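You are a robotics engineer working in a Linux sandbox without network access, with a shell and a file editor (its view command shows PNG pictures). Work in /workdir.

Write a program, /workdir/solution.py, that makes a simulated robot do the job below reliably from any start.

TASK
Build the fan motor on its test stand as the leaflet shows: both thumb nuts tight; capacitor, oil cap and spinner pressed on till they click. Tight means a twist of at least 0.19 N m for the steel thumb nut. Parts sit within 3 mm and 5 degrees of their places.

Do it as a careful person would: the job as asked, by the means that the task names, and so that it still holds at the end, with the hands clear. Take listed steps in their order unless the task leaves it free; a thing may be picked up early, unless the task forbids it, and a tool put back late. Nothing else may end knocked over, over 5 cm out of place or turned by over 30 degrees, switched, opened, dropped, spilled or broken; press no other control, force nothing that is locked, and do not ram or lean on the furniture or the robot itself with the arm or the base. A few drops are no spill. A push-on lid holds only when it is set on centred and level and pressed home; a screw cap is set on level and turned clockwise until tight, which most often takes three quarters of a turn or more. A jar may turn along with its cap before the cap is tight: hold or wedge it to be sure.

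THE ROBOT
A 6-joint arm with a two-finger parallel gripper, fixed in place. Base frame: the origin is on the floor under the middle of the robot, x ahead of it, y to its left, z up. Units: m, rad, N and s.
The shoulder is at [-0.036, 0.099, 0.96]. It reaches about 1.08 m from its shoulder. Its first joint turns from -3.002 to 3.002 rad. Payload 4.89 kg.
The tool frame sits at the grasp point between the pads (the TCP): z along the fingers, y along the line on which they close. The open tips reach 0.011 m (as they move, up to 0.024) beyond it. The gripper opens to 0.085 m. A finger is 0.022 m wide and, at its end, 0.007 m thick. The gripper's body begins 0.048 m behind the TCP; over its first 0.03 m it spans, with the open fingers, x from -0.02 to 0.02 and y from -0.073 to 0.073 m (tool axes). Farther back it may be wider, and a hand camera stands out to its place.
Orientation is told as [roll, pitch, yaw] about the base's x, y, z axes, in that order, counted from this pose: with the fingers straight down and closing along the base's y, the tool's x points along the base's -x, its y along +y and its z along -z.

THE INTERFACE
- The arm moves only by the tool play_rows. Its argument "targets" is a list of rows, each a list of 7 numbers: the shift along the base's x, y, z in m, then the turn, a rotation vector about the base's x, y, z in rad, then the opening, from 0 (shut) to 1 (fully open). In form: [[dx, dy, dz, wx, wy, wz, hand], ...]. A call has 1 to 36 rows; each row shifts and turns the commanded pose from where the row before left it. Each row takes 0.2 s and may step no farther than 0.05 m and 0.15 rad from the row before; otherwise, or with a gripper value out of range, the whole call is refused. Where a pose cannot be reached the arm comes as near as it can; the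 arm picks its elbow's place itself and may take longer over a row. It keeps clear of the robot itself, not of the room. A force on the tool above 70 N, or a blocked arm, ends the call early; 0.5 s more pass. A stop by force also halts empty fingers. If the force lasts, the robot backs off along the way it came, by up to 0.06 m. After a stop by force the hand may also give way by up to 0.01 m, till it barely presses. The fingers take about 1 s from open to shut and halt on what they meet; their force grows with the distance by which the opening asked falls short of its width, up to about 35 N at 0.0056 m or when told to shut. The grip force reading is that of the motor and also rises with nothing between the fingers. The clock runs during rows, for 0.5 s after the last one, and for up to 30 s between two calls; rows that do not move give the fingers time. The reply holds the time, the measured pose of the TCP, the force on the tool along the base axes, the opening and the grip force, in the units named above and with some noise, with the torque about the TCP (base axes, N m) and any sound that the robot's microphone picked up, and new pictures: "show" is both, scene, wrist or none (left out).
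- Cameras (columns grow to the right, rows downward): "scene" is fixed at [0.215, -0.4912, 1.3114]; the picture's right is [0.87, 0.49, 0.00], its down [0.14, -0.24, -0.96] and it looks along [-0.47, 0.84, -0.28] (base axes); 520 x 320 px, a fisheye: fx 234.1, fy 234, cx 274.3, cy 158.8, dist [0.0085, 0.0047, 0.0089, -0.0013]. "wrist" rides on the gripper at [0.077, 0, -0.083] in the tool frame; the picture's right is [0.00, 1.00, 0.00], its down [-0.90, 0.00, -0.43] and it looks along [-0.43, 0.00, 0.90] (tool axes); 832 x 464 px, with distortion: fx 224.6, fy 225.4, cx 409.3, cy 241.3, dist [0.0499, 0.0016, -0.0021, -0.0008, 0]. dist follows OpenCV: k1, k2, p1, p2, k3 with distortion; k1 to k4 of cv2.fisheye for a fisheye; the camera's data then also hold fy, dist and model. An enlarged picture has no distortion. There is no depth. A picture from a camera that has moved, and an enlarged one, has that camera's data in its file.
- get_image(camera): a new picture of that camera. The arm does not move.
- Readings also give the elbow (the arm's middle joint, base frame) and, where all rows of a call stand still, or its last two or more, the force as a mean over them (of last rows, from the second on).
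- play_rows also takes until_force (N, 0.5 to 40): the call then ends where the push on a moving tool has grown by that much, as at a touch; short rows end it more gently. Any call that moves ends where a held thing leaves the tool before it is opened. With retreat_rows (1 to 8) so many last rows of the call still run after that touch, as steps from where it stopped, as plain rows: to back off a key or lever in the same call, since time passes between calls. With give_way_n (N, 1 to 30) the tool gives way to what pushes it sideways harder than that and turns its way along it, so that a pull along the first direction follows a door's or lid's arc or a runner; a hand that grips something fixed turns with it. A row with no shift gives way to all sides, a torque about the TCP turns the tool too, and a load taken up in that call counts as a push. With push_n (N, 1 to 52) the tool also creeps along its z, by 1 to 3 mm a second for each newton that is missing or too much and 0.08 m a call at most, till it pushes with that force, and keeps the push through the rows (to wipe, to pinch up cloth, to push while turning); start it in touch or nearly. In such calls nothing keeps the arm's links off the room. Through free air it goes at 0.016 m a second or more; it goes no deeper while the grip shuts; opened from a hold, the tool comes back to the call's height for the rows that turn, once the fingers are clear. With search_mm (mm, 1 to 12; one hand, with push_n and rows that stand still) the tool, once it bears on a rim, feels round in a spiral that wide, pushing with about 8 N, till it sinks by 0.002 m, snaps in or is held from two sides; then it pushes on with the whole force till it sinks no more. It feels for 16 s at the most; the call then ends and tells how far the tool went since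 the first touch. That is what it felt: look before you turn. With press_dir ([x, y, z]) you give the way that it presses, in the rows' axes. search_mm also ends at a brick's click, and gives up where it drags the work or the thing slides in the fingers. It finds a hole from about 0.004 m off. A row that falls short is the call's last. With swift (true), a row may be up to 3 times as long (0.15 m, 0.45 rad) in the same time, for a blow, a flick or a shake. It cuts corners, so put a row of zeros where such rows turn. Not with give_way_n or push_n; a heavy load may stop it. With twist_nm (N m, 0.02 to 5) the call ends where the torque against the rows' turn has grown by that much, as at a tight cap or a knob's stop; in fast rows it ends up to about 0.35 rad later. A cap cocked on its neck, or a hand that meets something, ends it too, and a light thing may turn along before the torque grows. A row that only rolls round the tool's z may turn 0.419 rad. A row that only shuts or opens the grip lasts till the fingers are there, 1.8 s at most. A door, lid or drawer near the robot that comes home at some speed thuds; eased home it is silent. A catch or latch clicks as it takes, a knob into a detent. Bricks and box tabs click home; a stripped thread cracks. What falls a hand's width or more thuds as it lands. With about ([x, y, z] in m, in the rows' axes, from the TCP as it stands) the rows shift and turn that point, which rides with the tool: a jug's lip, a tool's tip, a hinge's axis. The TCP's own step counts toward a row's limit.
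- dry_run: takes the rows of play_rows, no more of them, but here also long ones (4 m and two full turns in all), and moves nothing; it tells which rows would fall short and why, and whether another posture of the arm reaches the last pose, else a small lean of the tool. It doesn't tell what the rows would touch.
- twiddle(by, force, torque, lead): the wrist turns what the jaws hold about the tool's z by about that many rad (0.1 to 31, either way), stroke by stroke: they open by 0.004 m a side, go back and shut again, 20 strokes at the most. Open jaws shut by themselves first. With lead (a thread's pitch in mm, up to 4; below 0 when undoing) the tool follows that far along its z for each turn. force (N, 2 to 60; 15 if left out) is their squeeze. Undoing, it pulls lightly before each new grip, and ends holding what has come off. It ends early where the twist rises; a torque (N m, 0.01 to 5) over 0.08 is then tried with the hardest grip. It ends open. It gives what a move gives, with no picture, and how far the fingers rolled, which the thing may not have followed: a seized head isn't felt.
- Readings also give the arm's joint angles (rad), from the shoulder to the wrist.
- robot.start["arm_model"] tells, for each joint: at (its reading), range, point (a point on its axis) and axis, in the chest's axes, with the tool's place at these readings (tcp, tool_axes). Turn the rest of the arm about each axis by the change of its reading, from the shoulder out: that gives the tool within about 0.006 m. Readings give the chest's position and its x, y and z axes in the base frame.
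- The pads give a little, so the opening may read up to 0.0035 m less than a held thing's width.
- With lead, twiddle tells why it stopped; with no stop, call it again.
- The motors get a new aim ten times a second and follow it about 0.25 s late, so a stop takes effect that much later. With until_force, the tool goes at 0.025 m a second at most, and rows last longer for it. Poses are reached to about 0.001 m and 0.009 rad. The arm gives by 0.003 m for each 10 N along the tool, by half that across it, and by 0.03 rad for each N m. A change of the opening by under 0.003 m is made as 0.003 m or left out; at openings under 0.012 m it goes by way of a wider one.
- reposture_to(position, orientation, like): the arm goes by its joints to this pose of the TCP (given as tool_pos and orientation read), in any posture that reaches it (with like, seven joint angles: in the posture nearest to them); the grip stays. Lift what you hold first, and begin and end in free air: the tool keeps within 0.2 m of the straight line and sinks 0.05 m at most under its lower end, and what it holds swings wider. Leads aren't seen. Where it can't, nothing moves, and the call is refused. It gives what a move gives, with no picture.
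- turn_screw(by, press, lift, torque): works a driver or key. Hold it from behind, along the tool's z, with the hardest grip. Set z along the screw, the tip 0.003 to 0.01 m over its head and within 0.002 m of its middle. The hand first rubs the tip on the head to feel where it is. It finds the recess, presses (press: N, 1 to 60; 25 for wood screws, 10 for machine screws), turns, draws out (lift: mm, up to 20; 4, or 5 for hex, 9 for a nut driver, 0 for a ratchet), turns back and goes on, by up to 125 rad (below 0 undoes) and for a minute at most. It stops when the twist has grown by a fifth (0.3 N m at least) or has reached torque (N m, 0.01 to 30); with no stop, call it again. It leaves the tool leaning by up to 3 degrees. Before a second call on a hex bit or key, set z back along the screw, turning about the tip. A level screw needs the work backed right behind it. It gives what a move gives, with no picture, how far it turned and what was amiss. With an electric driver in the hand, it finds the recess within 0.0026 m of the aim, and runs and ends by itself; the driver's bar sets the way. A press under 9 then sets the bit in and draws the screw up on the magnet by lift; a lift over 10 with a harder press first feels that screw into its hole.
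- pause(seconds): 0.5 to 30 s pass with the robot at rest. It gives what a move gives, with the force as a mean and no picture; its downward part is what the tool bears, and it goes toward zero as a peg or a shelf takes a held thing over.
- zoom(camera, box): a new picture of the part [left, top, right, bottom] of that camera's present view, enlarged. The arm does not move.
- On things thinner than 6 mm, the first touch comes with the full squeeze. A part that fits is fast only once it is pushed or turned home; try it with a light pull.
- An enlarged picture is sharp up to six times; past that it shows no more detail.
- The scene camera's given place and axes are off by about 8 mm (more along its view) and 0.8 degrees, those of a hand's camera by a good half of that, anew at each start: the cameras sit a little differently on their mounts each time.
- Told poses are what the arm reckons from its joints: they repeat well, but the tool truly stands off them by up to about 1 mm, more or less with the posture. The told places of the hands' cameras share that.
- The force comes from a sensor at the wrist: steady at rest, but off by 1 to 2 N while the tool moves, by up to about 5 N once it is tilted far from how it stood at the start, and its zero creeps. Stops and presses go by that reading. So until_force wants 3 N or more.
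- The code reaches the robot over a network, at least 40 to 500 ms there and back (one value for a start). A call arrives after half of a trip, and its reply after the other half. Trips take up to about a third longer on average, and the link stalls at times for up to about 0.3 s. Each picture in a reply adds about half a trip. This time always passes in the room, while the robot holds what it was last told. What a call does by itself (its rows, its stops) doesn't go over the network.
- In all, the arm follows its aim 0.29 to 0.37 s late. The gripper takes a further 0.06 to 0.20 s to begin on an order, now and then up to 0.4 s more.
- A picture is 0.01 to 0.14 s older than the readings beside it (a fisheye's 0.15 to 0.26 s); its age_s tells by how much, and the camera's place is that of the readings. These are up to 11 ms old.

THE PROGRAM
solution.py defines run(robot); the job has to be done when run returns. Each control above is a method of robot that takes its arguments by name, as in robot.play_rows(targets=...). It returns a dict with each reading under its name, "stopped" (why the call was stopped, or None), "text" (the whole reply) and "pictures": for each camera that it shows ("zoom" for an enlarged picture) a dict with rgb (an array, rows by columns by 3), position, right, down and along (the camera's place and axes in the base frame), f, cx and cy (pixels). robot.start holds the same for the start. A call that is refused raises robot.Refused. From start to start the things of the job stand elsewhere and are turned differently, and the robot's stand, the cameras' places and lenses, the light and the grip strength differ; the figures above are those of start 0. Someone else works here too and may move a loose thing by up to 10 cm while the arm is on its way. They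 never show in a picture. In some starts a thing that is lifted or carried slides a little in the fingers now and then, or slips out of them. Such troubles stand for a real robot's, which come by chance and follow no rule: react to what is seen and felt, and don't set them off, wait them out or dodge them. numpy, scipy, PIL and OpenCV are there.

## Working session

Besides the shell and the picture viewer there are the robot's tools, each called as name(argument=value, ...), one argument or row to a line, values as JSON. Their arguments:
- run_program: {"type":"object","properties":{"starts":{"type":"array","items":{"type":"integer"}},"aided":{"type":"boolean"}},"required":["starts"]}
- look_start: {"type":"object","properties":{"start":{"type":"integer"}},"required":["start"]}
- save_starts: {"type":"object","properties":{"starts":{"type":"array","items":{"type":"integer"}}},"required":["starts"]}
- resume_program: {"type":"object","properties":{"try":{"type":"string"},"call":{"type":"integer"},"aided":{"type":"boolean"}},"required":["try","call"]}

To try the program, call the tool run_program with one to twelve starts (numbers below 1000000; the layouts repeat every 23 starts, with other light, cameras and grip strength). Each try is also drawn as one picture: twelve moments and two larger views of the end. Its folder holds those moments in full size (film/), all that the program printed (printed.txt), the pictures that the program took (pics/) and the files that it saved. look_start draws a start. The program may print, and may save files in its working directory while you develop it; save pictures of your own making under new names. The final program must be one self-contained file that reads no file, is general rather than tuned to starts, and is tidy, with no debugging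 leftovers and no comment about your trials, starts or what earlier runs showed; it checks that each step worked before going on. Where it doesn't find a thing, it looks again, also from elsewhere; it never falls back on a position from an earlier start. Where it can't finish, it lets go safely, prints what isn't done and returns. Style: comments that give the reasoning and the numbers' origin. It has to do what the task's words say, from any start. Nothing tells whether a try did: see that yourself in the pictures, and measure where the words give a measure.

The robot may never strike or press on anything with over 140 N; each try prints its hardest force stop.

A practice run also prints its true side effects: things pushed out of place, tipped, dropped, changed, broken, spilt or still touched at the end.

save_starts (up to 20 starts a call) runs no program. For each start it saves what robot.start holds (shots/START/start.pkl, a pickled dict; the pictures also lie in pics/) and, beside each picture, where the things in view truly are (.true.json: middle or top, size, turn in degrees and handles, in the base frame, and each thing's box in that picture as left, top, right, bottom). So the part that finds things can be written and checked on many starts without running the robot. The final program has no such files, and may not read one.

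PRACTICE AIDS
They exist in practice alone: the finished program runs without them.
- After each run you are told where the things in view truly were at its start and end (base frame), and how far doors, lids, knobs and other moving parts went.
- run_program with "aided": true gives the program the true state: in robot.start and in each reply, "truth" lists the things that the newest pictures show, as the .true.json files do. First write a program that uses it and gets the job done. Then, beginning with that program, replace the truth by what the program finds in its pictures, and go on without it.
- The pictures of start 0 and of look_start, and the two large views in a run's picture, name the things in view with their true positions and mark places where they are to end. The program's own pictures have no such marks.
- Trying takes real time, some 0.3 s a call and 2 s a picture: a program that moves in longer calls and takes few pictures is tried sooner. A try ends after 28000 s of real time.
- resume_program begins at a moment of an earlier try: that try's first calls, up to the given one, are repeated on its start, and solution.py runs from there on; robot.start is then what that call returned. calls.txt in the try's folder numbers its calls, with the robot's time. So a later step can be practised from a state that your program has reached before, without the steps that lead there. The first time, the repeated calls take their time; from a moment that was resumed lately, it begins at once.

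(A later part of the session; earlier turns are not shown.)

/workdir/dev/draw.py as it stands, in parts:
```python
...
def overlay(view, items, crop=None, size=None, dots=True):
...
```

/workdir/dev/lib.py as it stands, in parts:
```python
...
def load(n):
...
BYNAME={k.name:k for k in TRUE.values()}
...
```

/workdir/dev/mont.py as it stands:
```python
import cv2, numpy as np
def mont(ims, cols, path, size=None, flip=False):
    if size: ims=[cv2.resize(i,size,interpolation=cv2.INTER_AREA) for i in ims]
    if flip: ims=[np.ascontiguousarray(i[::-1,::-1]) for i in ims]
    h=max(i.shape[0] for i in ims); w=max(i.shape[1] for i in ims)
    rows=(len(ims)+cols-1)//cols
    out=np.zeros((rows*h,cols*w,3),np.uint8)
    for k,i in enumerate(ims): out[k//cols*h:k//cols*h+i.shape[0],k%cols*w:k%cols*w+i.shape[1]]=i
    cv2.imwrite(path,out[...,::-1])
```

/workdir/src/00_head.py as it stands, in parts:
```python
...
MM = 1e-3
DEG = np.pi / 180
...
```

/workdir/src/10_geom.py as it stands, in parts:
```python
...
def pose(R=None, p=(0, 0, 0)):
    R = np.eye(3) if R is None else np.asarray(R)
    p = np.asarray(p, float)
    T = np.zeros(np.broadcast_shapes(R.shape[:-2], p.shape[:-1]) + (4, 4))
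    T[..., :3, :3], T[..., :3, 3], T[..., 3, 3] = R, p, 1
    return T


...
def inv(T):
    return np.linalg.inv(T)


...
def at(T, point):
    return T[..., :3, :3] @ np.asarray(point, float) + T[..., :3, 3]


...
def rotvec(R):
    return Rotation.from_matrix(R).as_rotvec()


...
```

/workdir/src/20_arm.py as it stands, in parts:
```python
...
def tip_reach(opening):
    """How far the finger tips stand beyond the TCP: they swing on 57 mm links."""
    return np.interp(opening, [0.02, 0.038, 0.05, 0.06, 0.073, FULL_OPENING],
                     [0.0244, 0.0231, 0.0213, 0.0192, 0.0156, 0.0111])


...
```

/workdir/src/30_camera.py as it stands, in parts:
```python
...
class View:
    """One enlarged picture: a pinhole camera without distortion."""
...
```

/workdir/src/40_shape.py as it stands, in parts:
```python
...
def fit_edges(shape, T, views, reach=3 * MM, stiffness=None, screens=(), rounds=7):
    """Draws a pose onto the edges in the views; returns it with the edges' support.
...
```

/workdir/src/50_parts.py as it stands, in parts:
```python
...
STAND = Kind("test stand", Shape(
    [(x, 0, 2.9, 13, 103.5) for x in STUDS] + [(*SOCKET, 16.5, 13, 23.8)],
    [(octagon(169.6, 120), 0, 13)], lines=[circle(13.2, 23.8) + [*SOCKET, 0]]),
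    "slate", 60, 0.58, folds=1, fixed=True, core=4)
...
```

run_program(
  starts=[0],
  aided=true,
)

```text
start 0: the program ran to its end; ended at 772 s after 172 calls; force stops 0; side effects: none; picture: runs/012_start0/film.png
truly, at the start (base frame, m): motor test stand middle [0.527, 0.601, 0.812], turned -145.0 degrees; rubber mount middle [0.34, 0.737, 0.776], turned 136.0 degrees; rubber mount middle [0.421, 0.739, 0.776], turned -68.0 degrees; red rear bracket middle [0.449, 0.682, 0.777], turned 49.0 degrees; sleeve bearing middle [0.375, 0.724, 0.776], turned 66.0 degrees; felt ring middle [0.272, 0.819, 0.778], turned -40.0 degrees; sleeve bearing middle [0.395, 0.766, 0.776], turned 77.0 degrees; felt ring middle [0.318, 0.78, 0.778], turned -40.0 degrees; wound stator middle [0.451, 0.798, 0.785], turned -40.0 degrees; cage rotor middle [0.689, 0.514, 0.833], turned 150.0 degrees; yellow spacer middle [0.666, 0.636, 0.765], turned -127.0 degrees; silver front bracket middle [0.343, 0.863, 0.782], turned -40.0 degrees; teal fan blade middle [0.818, 0.371, 0.783], turned 90.0 degrees; steel thumb nut middle [0.582, 0.378, 0.778], turned -174.0 degrees; steel thumb nut middle [0.649, 0.478, 0.778], turned -42.0 degrees; black oil cap middle [0.665, 0.294, 0.777], turned 104.0 degrees
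truly, at the end (base frame, m): motor test stand middle [0.527, 0.601, 0.812], turned -145.0 degrees; red rear bracket middle [0.527, 0.601, 0.8], turned 35.0 degrees; sleeve bearing middle [0.375, 0.724, 0.776], turned 66.0 degrees; wound stator middle [0.527, 0.601, 0.821], turned -145.0 degrees; cage rotor middle [0.526, 0.601, 0.85], turned 143.0 degrees; silver front bracket middle [0.527, 0.601, 0.843], turned -145.0 degrees; teal fan blade middle [0.818, 0.371, 0.783], turned 90.0 degrees; steel thumb nut middle [0.497, 0.581, 0.86], turned 39.0 degrees; steel thumb nut middle [0.556, 0.622, 0.861], turned 179.0 degrees; black oil cap middle [0.665, 0.294, 0.777], turned 104.0 degrees; cream spinner middle [0.701, 0.259, 0.779], turned -155.0 degrees; blue run capacitor middle [0.492, 0.929, 0.773], turned -131.0 degrees; stator board middle [0.363, 0.787, 0.769], turned -40.0 degrees; rotor board middle [0.742, 0.397, 0.775], turned -45.0 degrees; leaflet middle [0.618, 0.964, 0.893], turned -41.0 degrees
commanded pose now lies on the row's line, as far along as the tool got"]
thumb nut gripped t381 [0.14 0.63 0.55] F [ 0.8 -0.4 -0.5] w24.8 ff30 ['mean force: [0.75, -0.43, -0.53]']
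 above t387 [-36.58   0.29 107.5 ] F [ 0.6 -0.1 -0.9] w24.8 ff29 []
 down t389 [-36.39  -0.29 104.3 ] F [ 0.7 -0.8  0.4] w24.4 ff30 ["stopped in row 3: the force on the tool changed by as much as was asked; the commanded pose now lies on the row's line, as far along as the tool got"]
 search t393 [-35.87   1.11  96.3 ] F [ 0.4 -0.2 -0.2] w24.4 ff30 ['mean force: [0.33, -0.84, 5.1]', 'the tool went since the first touch: [0.0001, -0.0015, -0.0078]', 'stopped in row 5: it sank and bears again, or is held from two sides; the commanded pose is now the measured one']
 down t394 [-35.79   1.16  96.3 ] F [ 0.2 -0.2 -3.5] w24.4 ff30 []
 twiddle t456 [-37.    0.8  98.8] F [ 0.3 -0.9 -0.7] w37.2 ff0 ['mean force: [0.46, -0.88, -0.59]', 'fingers rolled: 15.01', 'strokes: 6']
 twiddle t520 [-36.84   1.21  96.5 ] F [ 0.  -0.4 -0.3] w36.4 ff0 ['mean force: [0.1, -0.34, -0.5]', 'fingers rolled: 12.566', 'strokes: 5']
 twiddle t562 [-34.59  -0.51  98.52] F [ 0.5 -1.  -1.2] w0.0 ff28 ['mean force: [0.53, -0.96, -0.32]', 'fingers rolled: 6.283', 'strokes: 3', 'stopped: the grip shut on nothing']
thumb nut gripped t574 [-0.39 -0.14  0.47] F [ 0.7 -0.4 -0.1] w24.8 ff33 ['mean force: [0.68, -0.54, 0.07]']
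 above t580 [ 35.45  -0.4  106.68] F [ 0.3 -0.1 -0.6] w24.4 ff32 []
 down t582 [ 36.2   -0.52 104.38] F [ 0.7 -0.9  0.4] w24.4 ff32 ["stopped in row 3: the force on the tool changed by as much as was asked; the commanded pose now lies on the row's line, as far along as the tool got"]
 search t587 [36.36  1.15 96.38] F [ 0.3 -0.5  0.8] w24.4 ff32 ['mean force: [-0.26, -0.8, 6.46]', 'the tool went since the first touch: [0.0009, -0.0018, -0.008]', 'stopped in row 5: it sank and bears again, or is held from two sides; the commanded pose is now the measured one']
 down t589 [35.91  1.47 97.48] F [ 0.6 -1.4 -0.7] w24.4 ff32 []
 twiddle t654 [35.17  0.81 96.48] F [-0.2 -0.7 -0.9] w37.2 ff0 ['mean force: [-0.22, -0.75, -0.72]', 'fingers rolled: 18.151', 'strokes: 7']
 twiddle t718 [35.84  1.76 95.19] F [ 0.8 -0.5 -0.9] w36.4 ff0 ['mean force: [0.45, -0.62, -0.95]', 'fingers rolled: 15.708', 'strokes: 6']
 twiddle t768 [37.7   4.26 94.49] F [ 0.1 -0.8 -0.9] w57.1 ff0 ['mean force: [-0.01, -0.68, -0.95]', 'fingers rolled: 5.341', 'strokes: 4', 'stopped: the twist at the wrist rose to the torque asked for']
```

```bash
cd /workdir && cut -c1-260 runs/012_start0/printed.txt | sed 's/the commanded pose.*//; s/the force on the tool changed by as much as was asked/FORCE/' | head -60
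```

```text
rubber mount gripped t9 [-0.27 -0.26  0.61] F [ 0.9  0.4 -1.1] w16.8 ff1 ['mean force: [0.75, 0.27, -0.93]']
 above t16 [-36.01  -0.14 106.68] F [ 0.8  0.7 -0.5] w16.8 ff1 []
 down t19 [-35.83   0.47  76.58] F [ 0.9 -0.4 -1.7] w16.3 ff1 ["stopped in row 10: FORCE; 
 search t41 [-30.19   1.71  25.68] F [4.3 9.2 4.7] w16.8 ff5 ['mean force: [1.22, 2.19, 5.81]', 'the tool went since the first touch: [-0.0042, -0.0041, 0.0]']
 down t42 [-29.97   1.65  25.68] F [ 1.6  4.1 -1. ] w16.8 ff4 ["stopped in row 2: FORCE; 
 search t60 [-27.53   1.62  25.78] F [2.4 6.1 6.9] w16.8 ff5 ['mean force: [0.91, 0.69, 7.05]', 'the tool went since the first touch: [-0.0018, -0.0009, 0.0001]']
 down t61 [-27.71   1.87  25.78] F [ 1.4  3.3 -0.8] w16.8 ff4 ["stopped in row 2: FORCE; 
rubber mount gripped t73 [ 0.23 -0.18  0.22] F [ 0.8  0.1 -0.7] w17.3 ff7 ['mean force: [0.7, 0.08, -0.48]']
 above t80 [ 36.31   0.46 107.37] F [ 0.7  0.6 -0.5] w17.3 ff4 []
 down t82 [ 36.39   0.37 103.27] F [ 0.6  0.2 -0.3] w17.3 ff4 ["stopped in row 4: FORCE; 
 search t95 [34.95  0.82 38.17] F [ 4.6 -0.8  3.3] w17.5 ff6 ['mean force: [4.04, -0.69, 2.51]']
 down t97 [35.26  0.77 26.07] F [ 1.6 -0.4 -0.6] w17.5 ff6 ["stopped in row 6: FORCE; 
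 search t102 [36.01  1.85 26.07] F [-0.2 -0.4 -0.3] w17.3 ff5 ['mean force: [2.96, -0.73, 6.95]', 'the tool went since the first touch: [0.0, -0.0011, 0.0]', 'stopped in row 5: it sank and bears again, or is held from two sides; 
 down t103 [35.56  1.57 26.07] F [-0.3  0.3 -0.5] w17.3 ff5 ["stopped in row 3: FORCE; 
red bracket gripped t116 [-0.52  0.42  0.62] F [ 1.1 -0.1  0.2] w36.0 ff34 ['mean force: [0.98, 0.07, 0.3]']
 above t122 [  0.26  -0.29 107.43] F [ 0.2  0.4 -1.1] w36.0 ff34 []
 down t124 [  0.34  -0.12 104.13] F [ 0.9  0.1 -0.3] w36.0 ff34 ["stopped in row 3: FORCE; 
 search t129 [ 0.23  0.79 91.33] F [ 0.7 -0.1 -0.3] w36.0 ff34 ['mean force: [0.31, -0.33, 4.5]', 'the tool went since the first touch: [0.0006, -0.0006, -0.013]', 'stopped in row 5: it sank and bears again, or is held from two sides; 
 down t130 [ 0.31  0.73 91.33] F [ 0.6 -0.1 -0.3] w36.0 ff34 ["stopped in row 3: FORCE; 
 search t137 [ 0.1   1.54 27.53] F [0.2 0.2 0.5] w36.0 ff34 ['mean force: [0.35, 0.04, 1.9]', 'the tool went since the first touch: [0.0005, -0.0004, -0.0637]', 'stopped in row 5: it sank and bears again, or is held from two sides; 
 down t138 [ 0.07  1.53 27.63] F [0.9 0.2 0.4] w36.0 ff35 ["stopped in row 2: FORCE; 
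bearing gripped t150 [0.18 0.21 0.74] F [ 0.4  0.1 -0.4] w15.1 ff25 ['mean force: [0.23, 0.37, -0.34]']
 above t157 [ 0.28  0.13 42.45] F [ 0.3 -0.1 -0.5] w15.1 ff25 []
 down t159 [ 0.2   0.19 39.85] F [ 0.7 -0.1 -0.1] w15.1 ff25 ["stopped in row 3: FORCE; 
 search t165 [-0.33  1.53 33.25] F [ 0.5  0.2 -0.6] w15.1 ff24 ['mean force: [0.39, -1.45, 6.49]', 'the tool went since the first touch: [0.0014, -0.0009, -0.0064]', 'stopped in row 5: it sank and bears again, or is held from two sides; 
 down t166 [-0.55  1.56 33.15] F [0.5 0.5 0. ] w15.1 ff25 ["stopped in row 2: FORCE; 
felt ring gripped t178 [ 0.52 -0.04  1.41] F [ 0.1  0.5 -0.6] w26.8 ff2 ['mean force: [0.71, 0.25, 0.16]', 'stopped in row 2: the held thing left the tool; 
 above t185 [-0.78  0.04 49.86] F [ 0.9  0.1 -0.7] w26.8 ff3 []
 down t187 [-0.31  0.2  45.66] F [ 0.7 -0.5 -1.1] w27.1 ff3 ["stopped in row 4: FORCE; 
 search t207 [ 2.6   1.82 30.56] F [-0.8 -1.5  8.2] w26.4 ff1 ['mean force: [-0.13, -0.56, 6.81]', 'the tool went since the first touch: [-0.0017, -0.0035, 0.0]']
 down t208 [ 2.97  2.59 32.26] F [ 0.4  0.4 -0.5] w26.4 ff1 []
stator gripped t223 [ 0.05 -0.35  0.25] F [ 0.5 -0.2  0.4] w58.0 ff34 ['mean force: [0.85, 0.49, -0.53]']
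 above t232 [-0.43  0.61 99.92] F [ 2.8 -1.4 -6.3] w58.0 ff35 []
 down t234 [-0.75  0.62 88.72] F [ 1.8 -0.1 -6.3] w58.0 ff35 ["stopped in row 5: FORCE; 
 search t241 [-2.    0.75 47.72] F [ 1.4  0.4 -3.2] w58.0 ff34 ['mean force: [1.94, -0.09, -1.68]', 'the tool went since the first touch: [0.0012, 0.0003, -0.0403]', 'stopped in row 5: it sank and bears again, or is held from two sides; 
 down t242 [-1.92  0.69 47.82] F [ 0.8  0.4 -5.7] w58.0 ff35 ["stopped in row 3: FORCE; 
 search t247 [-0.97  1.45 47.92] F [ 1.   0.9 -5.9] w58.0 ff35 ['mean force: [0.28, -0.67, 1.6]', 'the tool went since the first touch: [-0.0006, -0.0013, 0.0]', 'stopped in row 5: it sank and bears again, or is held from two sides; 
 down t248 [-1.11  1.45 47.92] F [ 1.   0.1 -5.8] w58.0 ff35 ["stopped in row 3: FORCE; 
rotor gripped t259 [ 0.02 -0.34 -0.42] F [ 1.  -0.3 -0.5] w6.0 ff34 ['mean force: [0.97, -0.06, -0.72]']
 above t265 [-0.79 -1.02 58.51] F [ 0.5  0.7 -3. ] w6.0 ff34 []
 down t267 [-0.56  0.25 47.51] F [ 1.2 -0.5 -3.2] w6.0 ff34 ["stopped in row 5: FORCE; 
 search t274 [-1.43  1.11 29.33] F [ 0.4 -0.2 -2.4] w6.0 ff34 ['mean force: [0.68, -0.46, 3.16]', 'the tool went since the first touch: [0.001, -0.0026, -0.018]', 'stopped in row 5: it sank and bears again, or is held from two sides; 
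 down t275 [-1.63  1.33 29.32] F [ 0.4  0.4 -2.6] w6.0 ff34 ["stopped in row 3: FORCE; 
spacer gripped t287 [-0.25  0.48 -0.32] F [ 0.2 -0.4 -1.2] w13.9 ff29 ['mean force: [0.37, -0.37, -1.34]']
 above t293 [ -0.14  -0.22 151.  ] F [ 0.5  0.5 -1.4] w13.9 ff29 []
 down t295 [ -0.48  -0.35 149.6 ] F [ 0.7 -0.4 -0.3] w13.9 ff29 ["stopped in row 3: FORCE; 
 search t312 [ -0.43   0.78 149.5 ] F [ 0.2 -0.1  6.7] w13.9 ff30 ['mean force: [0.62, -0.24, 6.74]', 'the tool went since the first touch: [0.0001, -0.0007, -0.0001]']
 down t314 [ -0.52   0.78 149.  ] F [0.5 0.3 0. ] w13.9 ff29 ["stopped in row 3: FORCE; 
 search t331 [ -0.72   1.84 148.9 ] F [0.6 0.3 8.2] w13.9 ff30 ['mean force: [0.6, -0.07, 6.81]', 'the tool went since the first touch: [0.0005, -0.0008, -0.0001]']
 down t333 [ -0.67   1.79 148.9 ] F [0.  0.4 0.1] w13.9 ff29 ["stopped in row 3: FORCE; 
silver bracket gripped t346 [ 0.64 -0.24  0.06] F [ 0.2  0.1 -0.8] w36.0 ff34 ['mean force: [0.13, -0.15, -0.87]']
 above t355 [  0.26  -0.28 136.38] F [ 0.4  0.2 -1.3] w36.0 ff34 []
 down t359 [ -0.43  -0.04 103.98] F [ 1.  -0.3 -0.1] w36.0 ff34 ["stopped in row 11: FORCE; 
 search t362 [-0.88  0.87 91.18] F [ 1.4 -0.1 -0.4] w36.0 ff34 ['mean force: [0.96, -0.81, 4.16]', 'the tool went since the first touch: [0.0009, -0.0005, -0.0129]', 'stopped in row 5: it sank and bears again, or is held from two sides; 
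 down t364 [-0.88  0.87 91.18] F [ 1.1  0.  -0.5] w36.0 ff34 ["stopped in row 3: FORCE; 
 search t368 [-1.2   1.32 69.58] F [-0.6  0.2  0.1] w36.0 ff34 ['mean force: [-0.14, -0.61, 3.27]', 'the tool went since the first touch: [0.0007, -0.0002, -0.0217]', 'stopped in row 5: it sank and bears again, or is held from two sides; 
 down t370 [-1.2   1.32 69.58] F [-0.3  0.3 -0.2] w36.0 ff34 ["stopped in row 2: FORCE; 
thumb nut gripped t381 [0.14 0.63 0.55] F [ 0.8 -0.4 -0.5] w24.8 ff30 ['mean force: [0.75, -0.43, -0.53]']
 above t387 [-36.58   0.29 107.5 ] F [ 0.6 -0.1 -0.9] w24.8 ff29 []
 down t389 [-36.39  -0.29 104.3 ] F [ 0.7 -0.8  0.4] w24.4 ff30 ["stopped in row 3: FORCE; 
```

View /workdir/runs/012_start0/film.png

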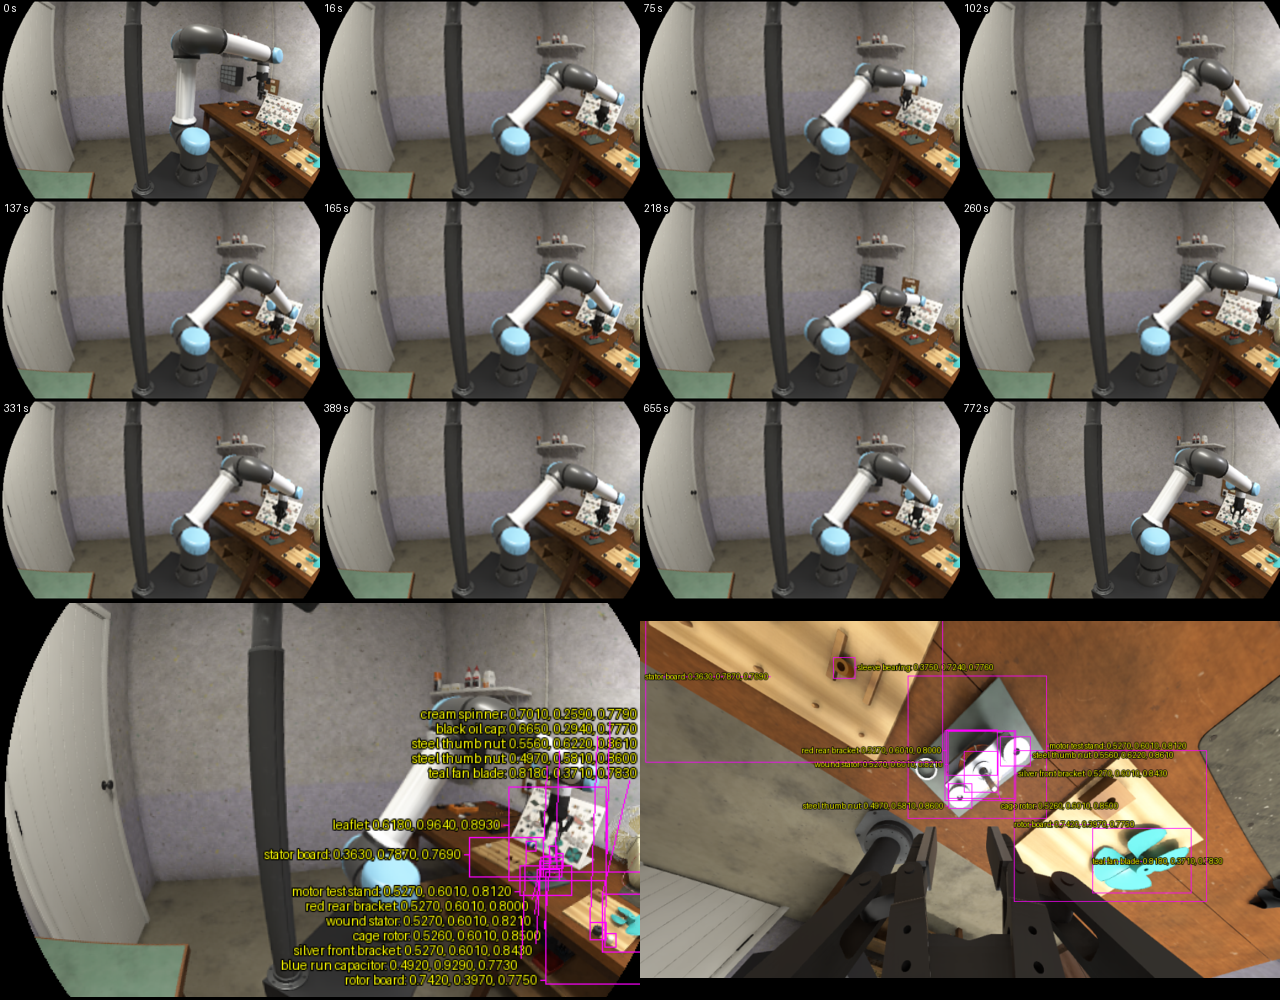

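```bash
cd /workdir && cat > dev/showlog.py <<'E'
import sys,pickle,cv2,numpy as np
sys.path.insert(0,'/workdir/dev')
from mont import mont
d=pickle.load(open(sys.argv[1]+'/log.pkl','rb'))['log']; sel=sys.argv[2].split(',') if len(sys.argv)>2 else ['']
ims=[]
for k,l in enumerate(d):
    if any(s in l['tag'] for s in sel):
        im=cv2.imdecode(np.frombuffer(l['pic']['rgb'],np.uint8),1)[::-1,::-1][:,160:-160].copy(); im=cv2.resize(im,(384,346),interpolation=cv2.INTER_AREA)
        cv2.putText(im,'%d %s'%(k,l['tag']),(3,16),0,.5,(0,0,0),3); cv2.putText(im,'%d %s'%(k,l['tag']),(3,16),0,.5,(255,255,255),1); ims.append(im)
mont(ims,4,'pics/v.png')
E
python3 dev/showlog.py runs/012_start0 above
```

```text
(no output)
```

View /workdir/pics/v.png

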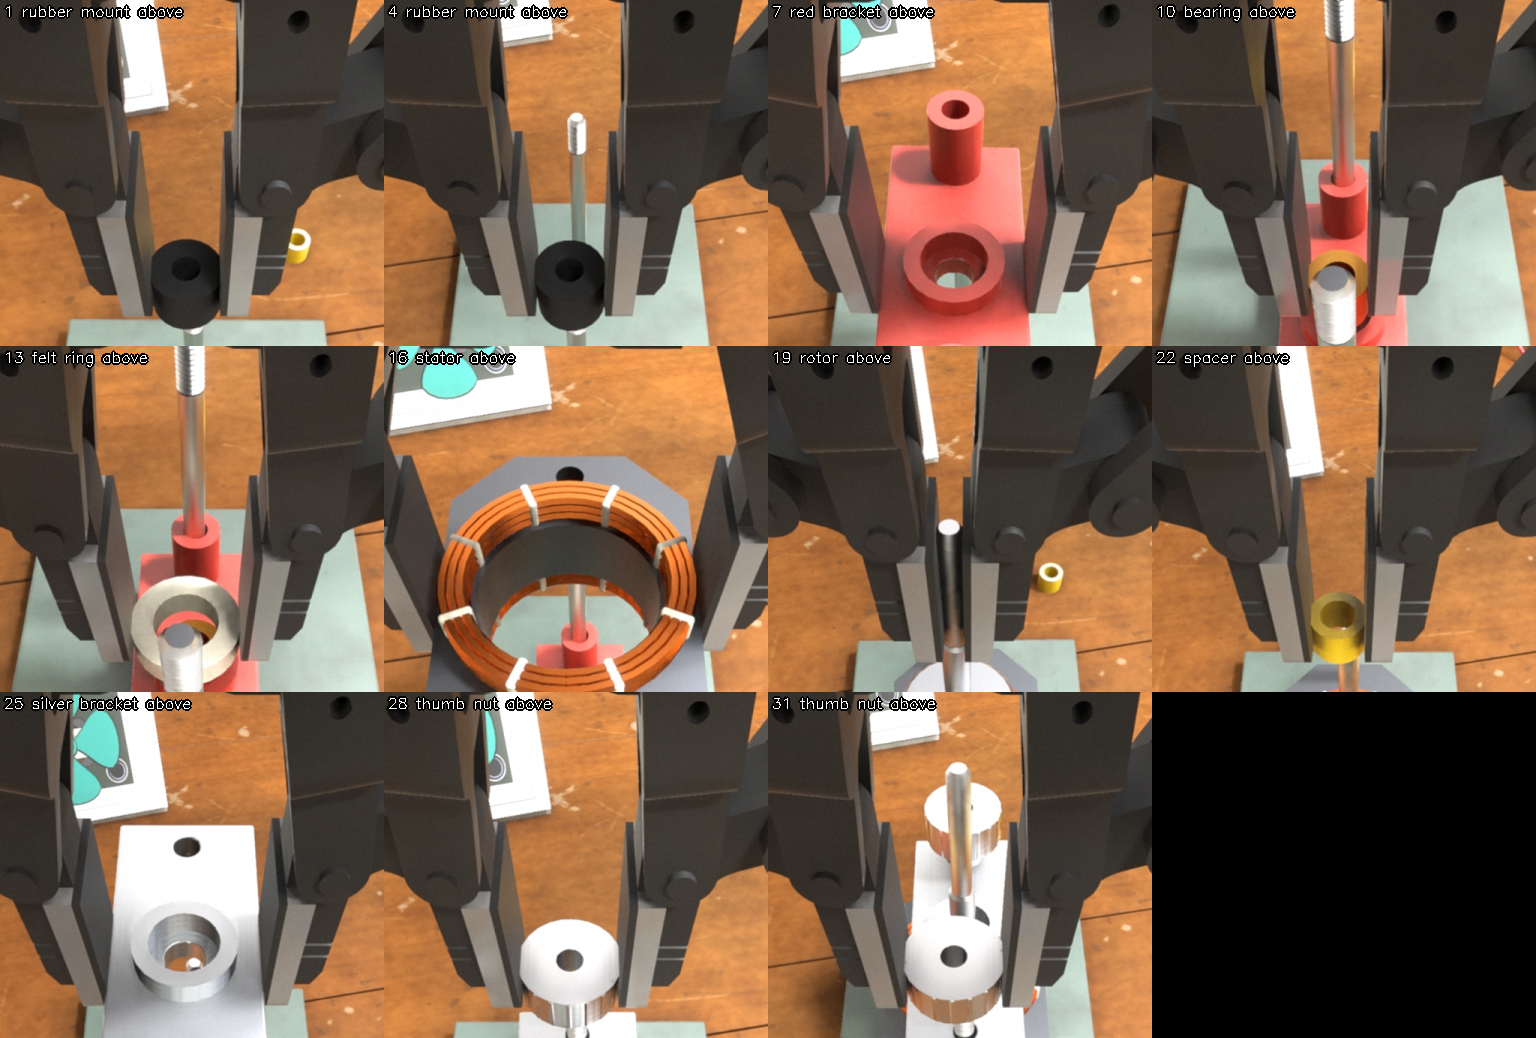

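```bash
cd /workdir && python3 dev/showlog.py runs/012_start0 after; cat dev/t10_a.txt dev/t10_b.txt; tail -12 runs/012_start0/printed.txt | cut -c1-100; head -5 runs/012_start0/calls.txt | cut -c1-300
```

```text
1 t 23 49 rot36 []
2 t 23 56 rot44 ['spinner e1098.8 a94 s0.84']
3 t 27 64 mou67 spi61 []
4 t 33 46  []
5 t 33 104  ['MISSING silver bracket', 'no silver bracket']
6 t 29 67 boa41 cap58 bra62 bea72 spa57 rot37 ['spacer e0.9 a4 s0.57']
7 t 26 42 nut59 ['spinner e0.0 a4 s0.77', 'stator board e0.6 a180 s0.51']
8 t 28 44 bea55 []
9 t 23 81 bea70 rot41 nut46 spi53 ['thumb nut e1.6 a179 s0.46']
10 t 24 37  ['spinner e2.4 a0 s0.70']
11 t 22 34  ['rotor board e7.4 a2 s0.66']
12 t 21 51 spa55 rot46 []
13 t 22 100 bra36 bea46 ['red bracket e2.8 a4 s0.36']
14 t 31 50 rot47 []
15 t 34 48 spi63 []
16 t 36 65 rot44 mou48 []
17 t 29 57 rot48 nut45 mou65 ['thumb nut e278.4 a8 s0.76']
18 t 22 36  []
19 t 23 40  []
20 t 24 59 bea72 rot30 []
21 t 27 61 rot35 ['rotor e1.6 a5 s0.35']
22 t 23 44 spi52 ['MISSING thumb nut', 'thumb nut e158.1 a5 s0.80']
 down t394 [-35.79   1.16  96.3 ] F [ 0.2 -0.2 -3.5] w24.4 ff30 []
 twiddle t456 [-37.    0.8  98.8] F [ 0.3 -0.9 -0.7] w37.2 ff0 ['mean force: [0.46, -0.88, -0.59]', 
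 twiddle t520 [-36.84   1.21  96.5 ] F [ 0.  -0.4 -0.3] w36.4 ff0 ['mean force: [0.1, -0.34, -0.5]',
 twiddle t562 [-34.59  -0.51  98.52] F [ 0.5 -1.  -1.2] w0.0 ff28 ['mean force: [0.53, -0.96, -0.32]
thumb nut gripped t574 [-0.39 -0.14  0.47] F [ 0.7 -0.4 -0.1] w24.8 ff33 ['mean force: [0.68, -0.54,
 above t580 [ 35.45  -0.4  106.68] F [ 0.3 -0.1 -0.6] w24.4 ff32 []
 down t582 [ 36.2   -0.52 104.38] F [ 0.7 -0.9  0.4] w24.4 ff32 ["stopped in row 3: the force on the
 search t587 [36.36  1.15 96.38] F [ 0.3 -0.5  0.8] w24.4 ff32 ['mean force: [-0.26, -0.8, 6.46]', '
 down t589 [35.91  1.47 97.48] F [ 0.6 -1.4 -0.7] w24.4 ff32 []
 twiddle t654 [35.17  0.81 96.48] F [-0.2 -0.7 -0.9] w37.2 ff0 ['mean force: [-0.22, -0.75, -0.72]',
 twiddle t718 [35.84  1.76 95.19] F [ 0.8 -0.5 -0.9] w36.4 ff0 ['mean force: [0.45, -0.62, -0.95]', 
 twiddle t768 [37.7   4.26 94.49] F [ 0.1 -0.8 -0.9] w57.1 ff0 ['mean force: [-0.01, -0.68, -0.95]',
1 5.0 s play_rows
2 7.4 s play_rows
3 9.2 s play_rows
4 11.3 s play_rows
5 11.6 s zoom
```

View /workdir/pics/v.png

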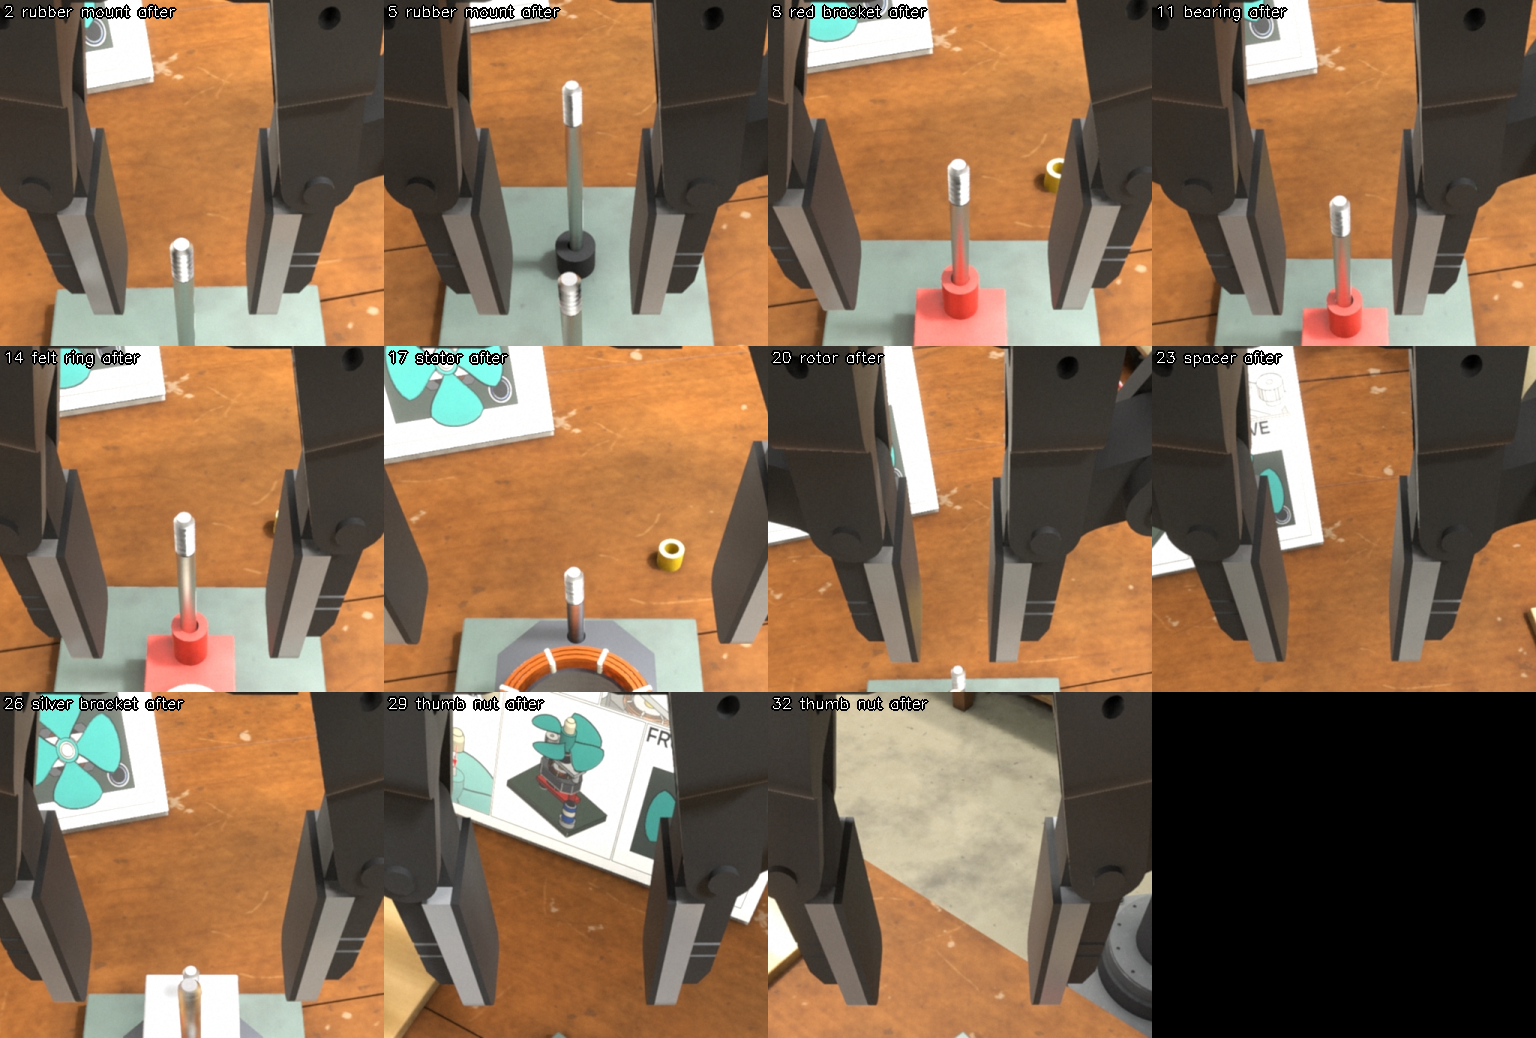

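```bash
cd /workdir && export OMP_NUM_THREADS=1 OPENBLAS_NUM_THREADS=1 && cat > dev/t16.py <<'E'
from draw import *
d=pickle.load(open('runs/012_start0/log.pkl','rb'))['log']; c=pickle.load(open('dev/cal/0.pkl','rb')); cast,f=pickle.load(open('dev/cal/found0.pkl','rb')); S=f[0][1]
print('bench',c[1],'mount',c[0][:3,3]/MM,rotvec(c[0][:3,:3])*1e3)
spec={'rubber mount':(5,18),'red bracket':(2,36),'bearing':(7.5,15.6),'felt ring':(1,28),'stator':(9,58),'rotor':(85,5.4),'spacer':(4,14.2),'silver bracket':(11,36),'thumb nut':(11,25)}
ims=[]; vs=[]
for l in d:
    l['pic']['rgb']=cv2.imdecode(np.frombuffer(l['pic']['rgb'],np.uint8),1); v=View(l['pic'],l['tool'],c[0]); nm,w=l['tag'].rsplit(' ',1); K=BYNAME[nm]
    if w=='after':
        continue
    tz,wd=spec[nm]; G=pose(np.diag([-1.,1,-1]),(0,0,tz*MM+tip_reach(wd*MM))); T0=l['tool']@G
    out=''
    for st in (np.diag([300,300,5000,60,60,30.]),np.diag([300,300,300,60,60,30.])):
        T,s=fit_edges(K.shape,T0,[v],2*MM,st); e=inv(T0)@T
        out+=' | %s %s s%.2f'%((e[:3,3]/MM).round(2),(rotvec(e[:3,:3])/DEG).round(1),s)
    print(l['tag'][:22].ljust(22),out,((inv(S)@T)[:3,3]/MM).round(1) if w=='above' else '')
    if w=='above': ims.append(overlay(v,[(K.shape,T),(STAND.shape,S,(255,0,255))],(at(T,K.shape.middle),.028),380))
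mont(ims,4,'pics/v.png')
E
python3 dev/t16.py
```

```text
bench 0.7606818792982131 mount [-3.6153  2.1471 -1.3704] [ 4.1077 -9.6182  4.3568]
rubber mount held       | [-0.09  1.21 -0.07] [ 0.  -0.3 -0. ] s0.52 | [ 1.38  1.44 -2.07] [ 0.3 -0.4 -0. ] s0.68 
rubber mount above      | [-0.63  1.03 -0.07] [-0.  -0.4  0. ] s0.56 | [ 0.64  1.21 -1.82] [ 0.2 -0.5  0. ] s0.67 [-36.3  -1.3 105.5]
rubber mount held       | [-0.75  1.2  -0.06] [0.6 0.1 0. ] s0.57 | [ 1.14  1.06 -2.68] [-0.  -0.2 -0. ] s0.71 
rubber mount above      | [-1.29  1.62 -0.07] [ 0.4 -0.1 -0. ] s0.51 | [ 0.7   1.42 -2.95] [-0.1 -0.2  0. ] s0.71 [ 35.7  -1.  104.6]
red bracket held        | [ 0.51  1.29 -0.5 ] [ 0.9  0.2 -0.2] s0.79 | [ 0.89  1.32 -0.93] [ 1.  -0.1 -0.1] s0.80 
red bracket above       | [ 0.22  1.13 -0.06] [ 1.3  0.  -0.1] s0.79 | [ 0.41  1.13 -0.28] [ 1.3 -0.1 -0.1] s0.79 [  0.4  -1.4 107.8]
bearing held            | [-0.23  1.21 -0.04] [ 0.2 -0.2  0. ] s0.67 | [ 0.39  1.25 -1.01] [ 0.1 -0.1  0. ] s0.71 
bearing above           | [-1.32  1.09 -0.02] [ 0.1  0.  -0. ] s0.42 | [-0.42  1.08 -1.23] [ 0.1  0.  -0. ] s0.44 [ 0.4 -0.9 42. ]
felt ring held          | [-0.63  0.67 -0.05] [-0.3  0.1  0. ] s0.50 | [ 0.52  0.98 -1.59] [-0.2 -0.6 -0. ] s0.56 
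felt ring above         | [-1.15  1.3  -0.09] [-0.4  0.5 -0. ] s0.49 | [ 0.34  1.5  -2.11] [-0.1 -0.6 -0. ] s0.60 [-1.1 -1.5 49.2]
stator held             | [ 0.05  0.07 -0.15] [-0.1  0.1  0. ] s0.47 | [ 0.26  0.06 -0.36] [-0.2 -0.1  0. ] s0.46 
stator above            | [ 0.24 -0.03 -0.15] [-0.3  0.1  1. ] s0.23 | [ 1.89  0.69 -1.81] [ 0.4 -0.9  0.5] s0.30 [-2.4 -0.1 98.4]
rotor held              | [-0.34  1.77  0.04] [1.1 0.1 0.1] s0.39 | [-0.2   1.78 -0.25] [1.1 0.2 0.1] s0.34 
rotor above             | [-0.5   1.36  0.01] [ 1.1 -0.3 -0. ] s0.40 | [ 0.11  1.37 -0.68] [ 1.  -0.4  0. ] s0.39 [-0.7 -2.4 57.4]
spacer held             | [ 0.64  1.05 -0.  ] [-0.1  0.1 -0. ] s0.76 | [ 0.76  1.05 -0.17] [-0.1  0.1 -0. ] s0.77 
spacer above            | [ 0.89  1.19 -0.01] [-0.   0.1 -0. ] s0.74 | [ 1.14  1.19 -0.37] [-0.1  0.1 -0. ] s0.75 [ -1.5  -1.4 150.3]
silver bracket held     | [-0.18 -0.18  0.09] [-0.  -0.2  0. ] s0.66 | [-0.44 -0.22  0.37] [-0.1 -0.   0. ] s0.67 
silver bracket above    | [-1.58  1.51 -0.08] [-0.   0.1 -0.2] s0.72 | [-1.26  1.51 -0.43] [-0.  -0.1 -0.2] s0.72 [  0.9  -1.8 136. ]
thumb nut held          | [-0.21  1.32 -0.01] [-0.  -0.2  0. ] s0.71 | [-0.11  1.32 -0.12] [ 0.  -0.2  0. ] s0.71 
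thumb nut above         | [-0.36  1.42 -0.03] [ 0.1 -0.1  0. ] s0.72 | [-0.16  1.46 -0.27] [ 0.2 -0.2  0. ] s0.73 [-36.9  -1.2 107.8]
thumb nut held          | [ 1.17  1.13 -0.04] [-0.1 -0.2 -0. ] s0.81 | [ 1.39  1.14 -0.33] [-0.1 -0.3 -0. ] s0.81 
thumb nut above         | [ 0.8   1.11 -0.04] [ 0.  -0.2 -0. ] s0.64 | [ 0.98  1.12 -0.29] [ 0.  -0.2 -0. ] s0.65 [ 34.9  -1.5 106.9]
```

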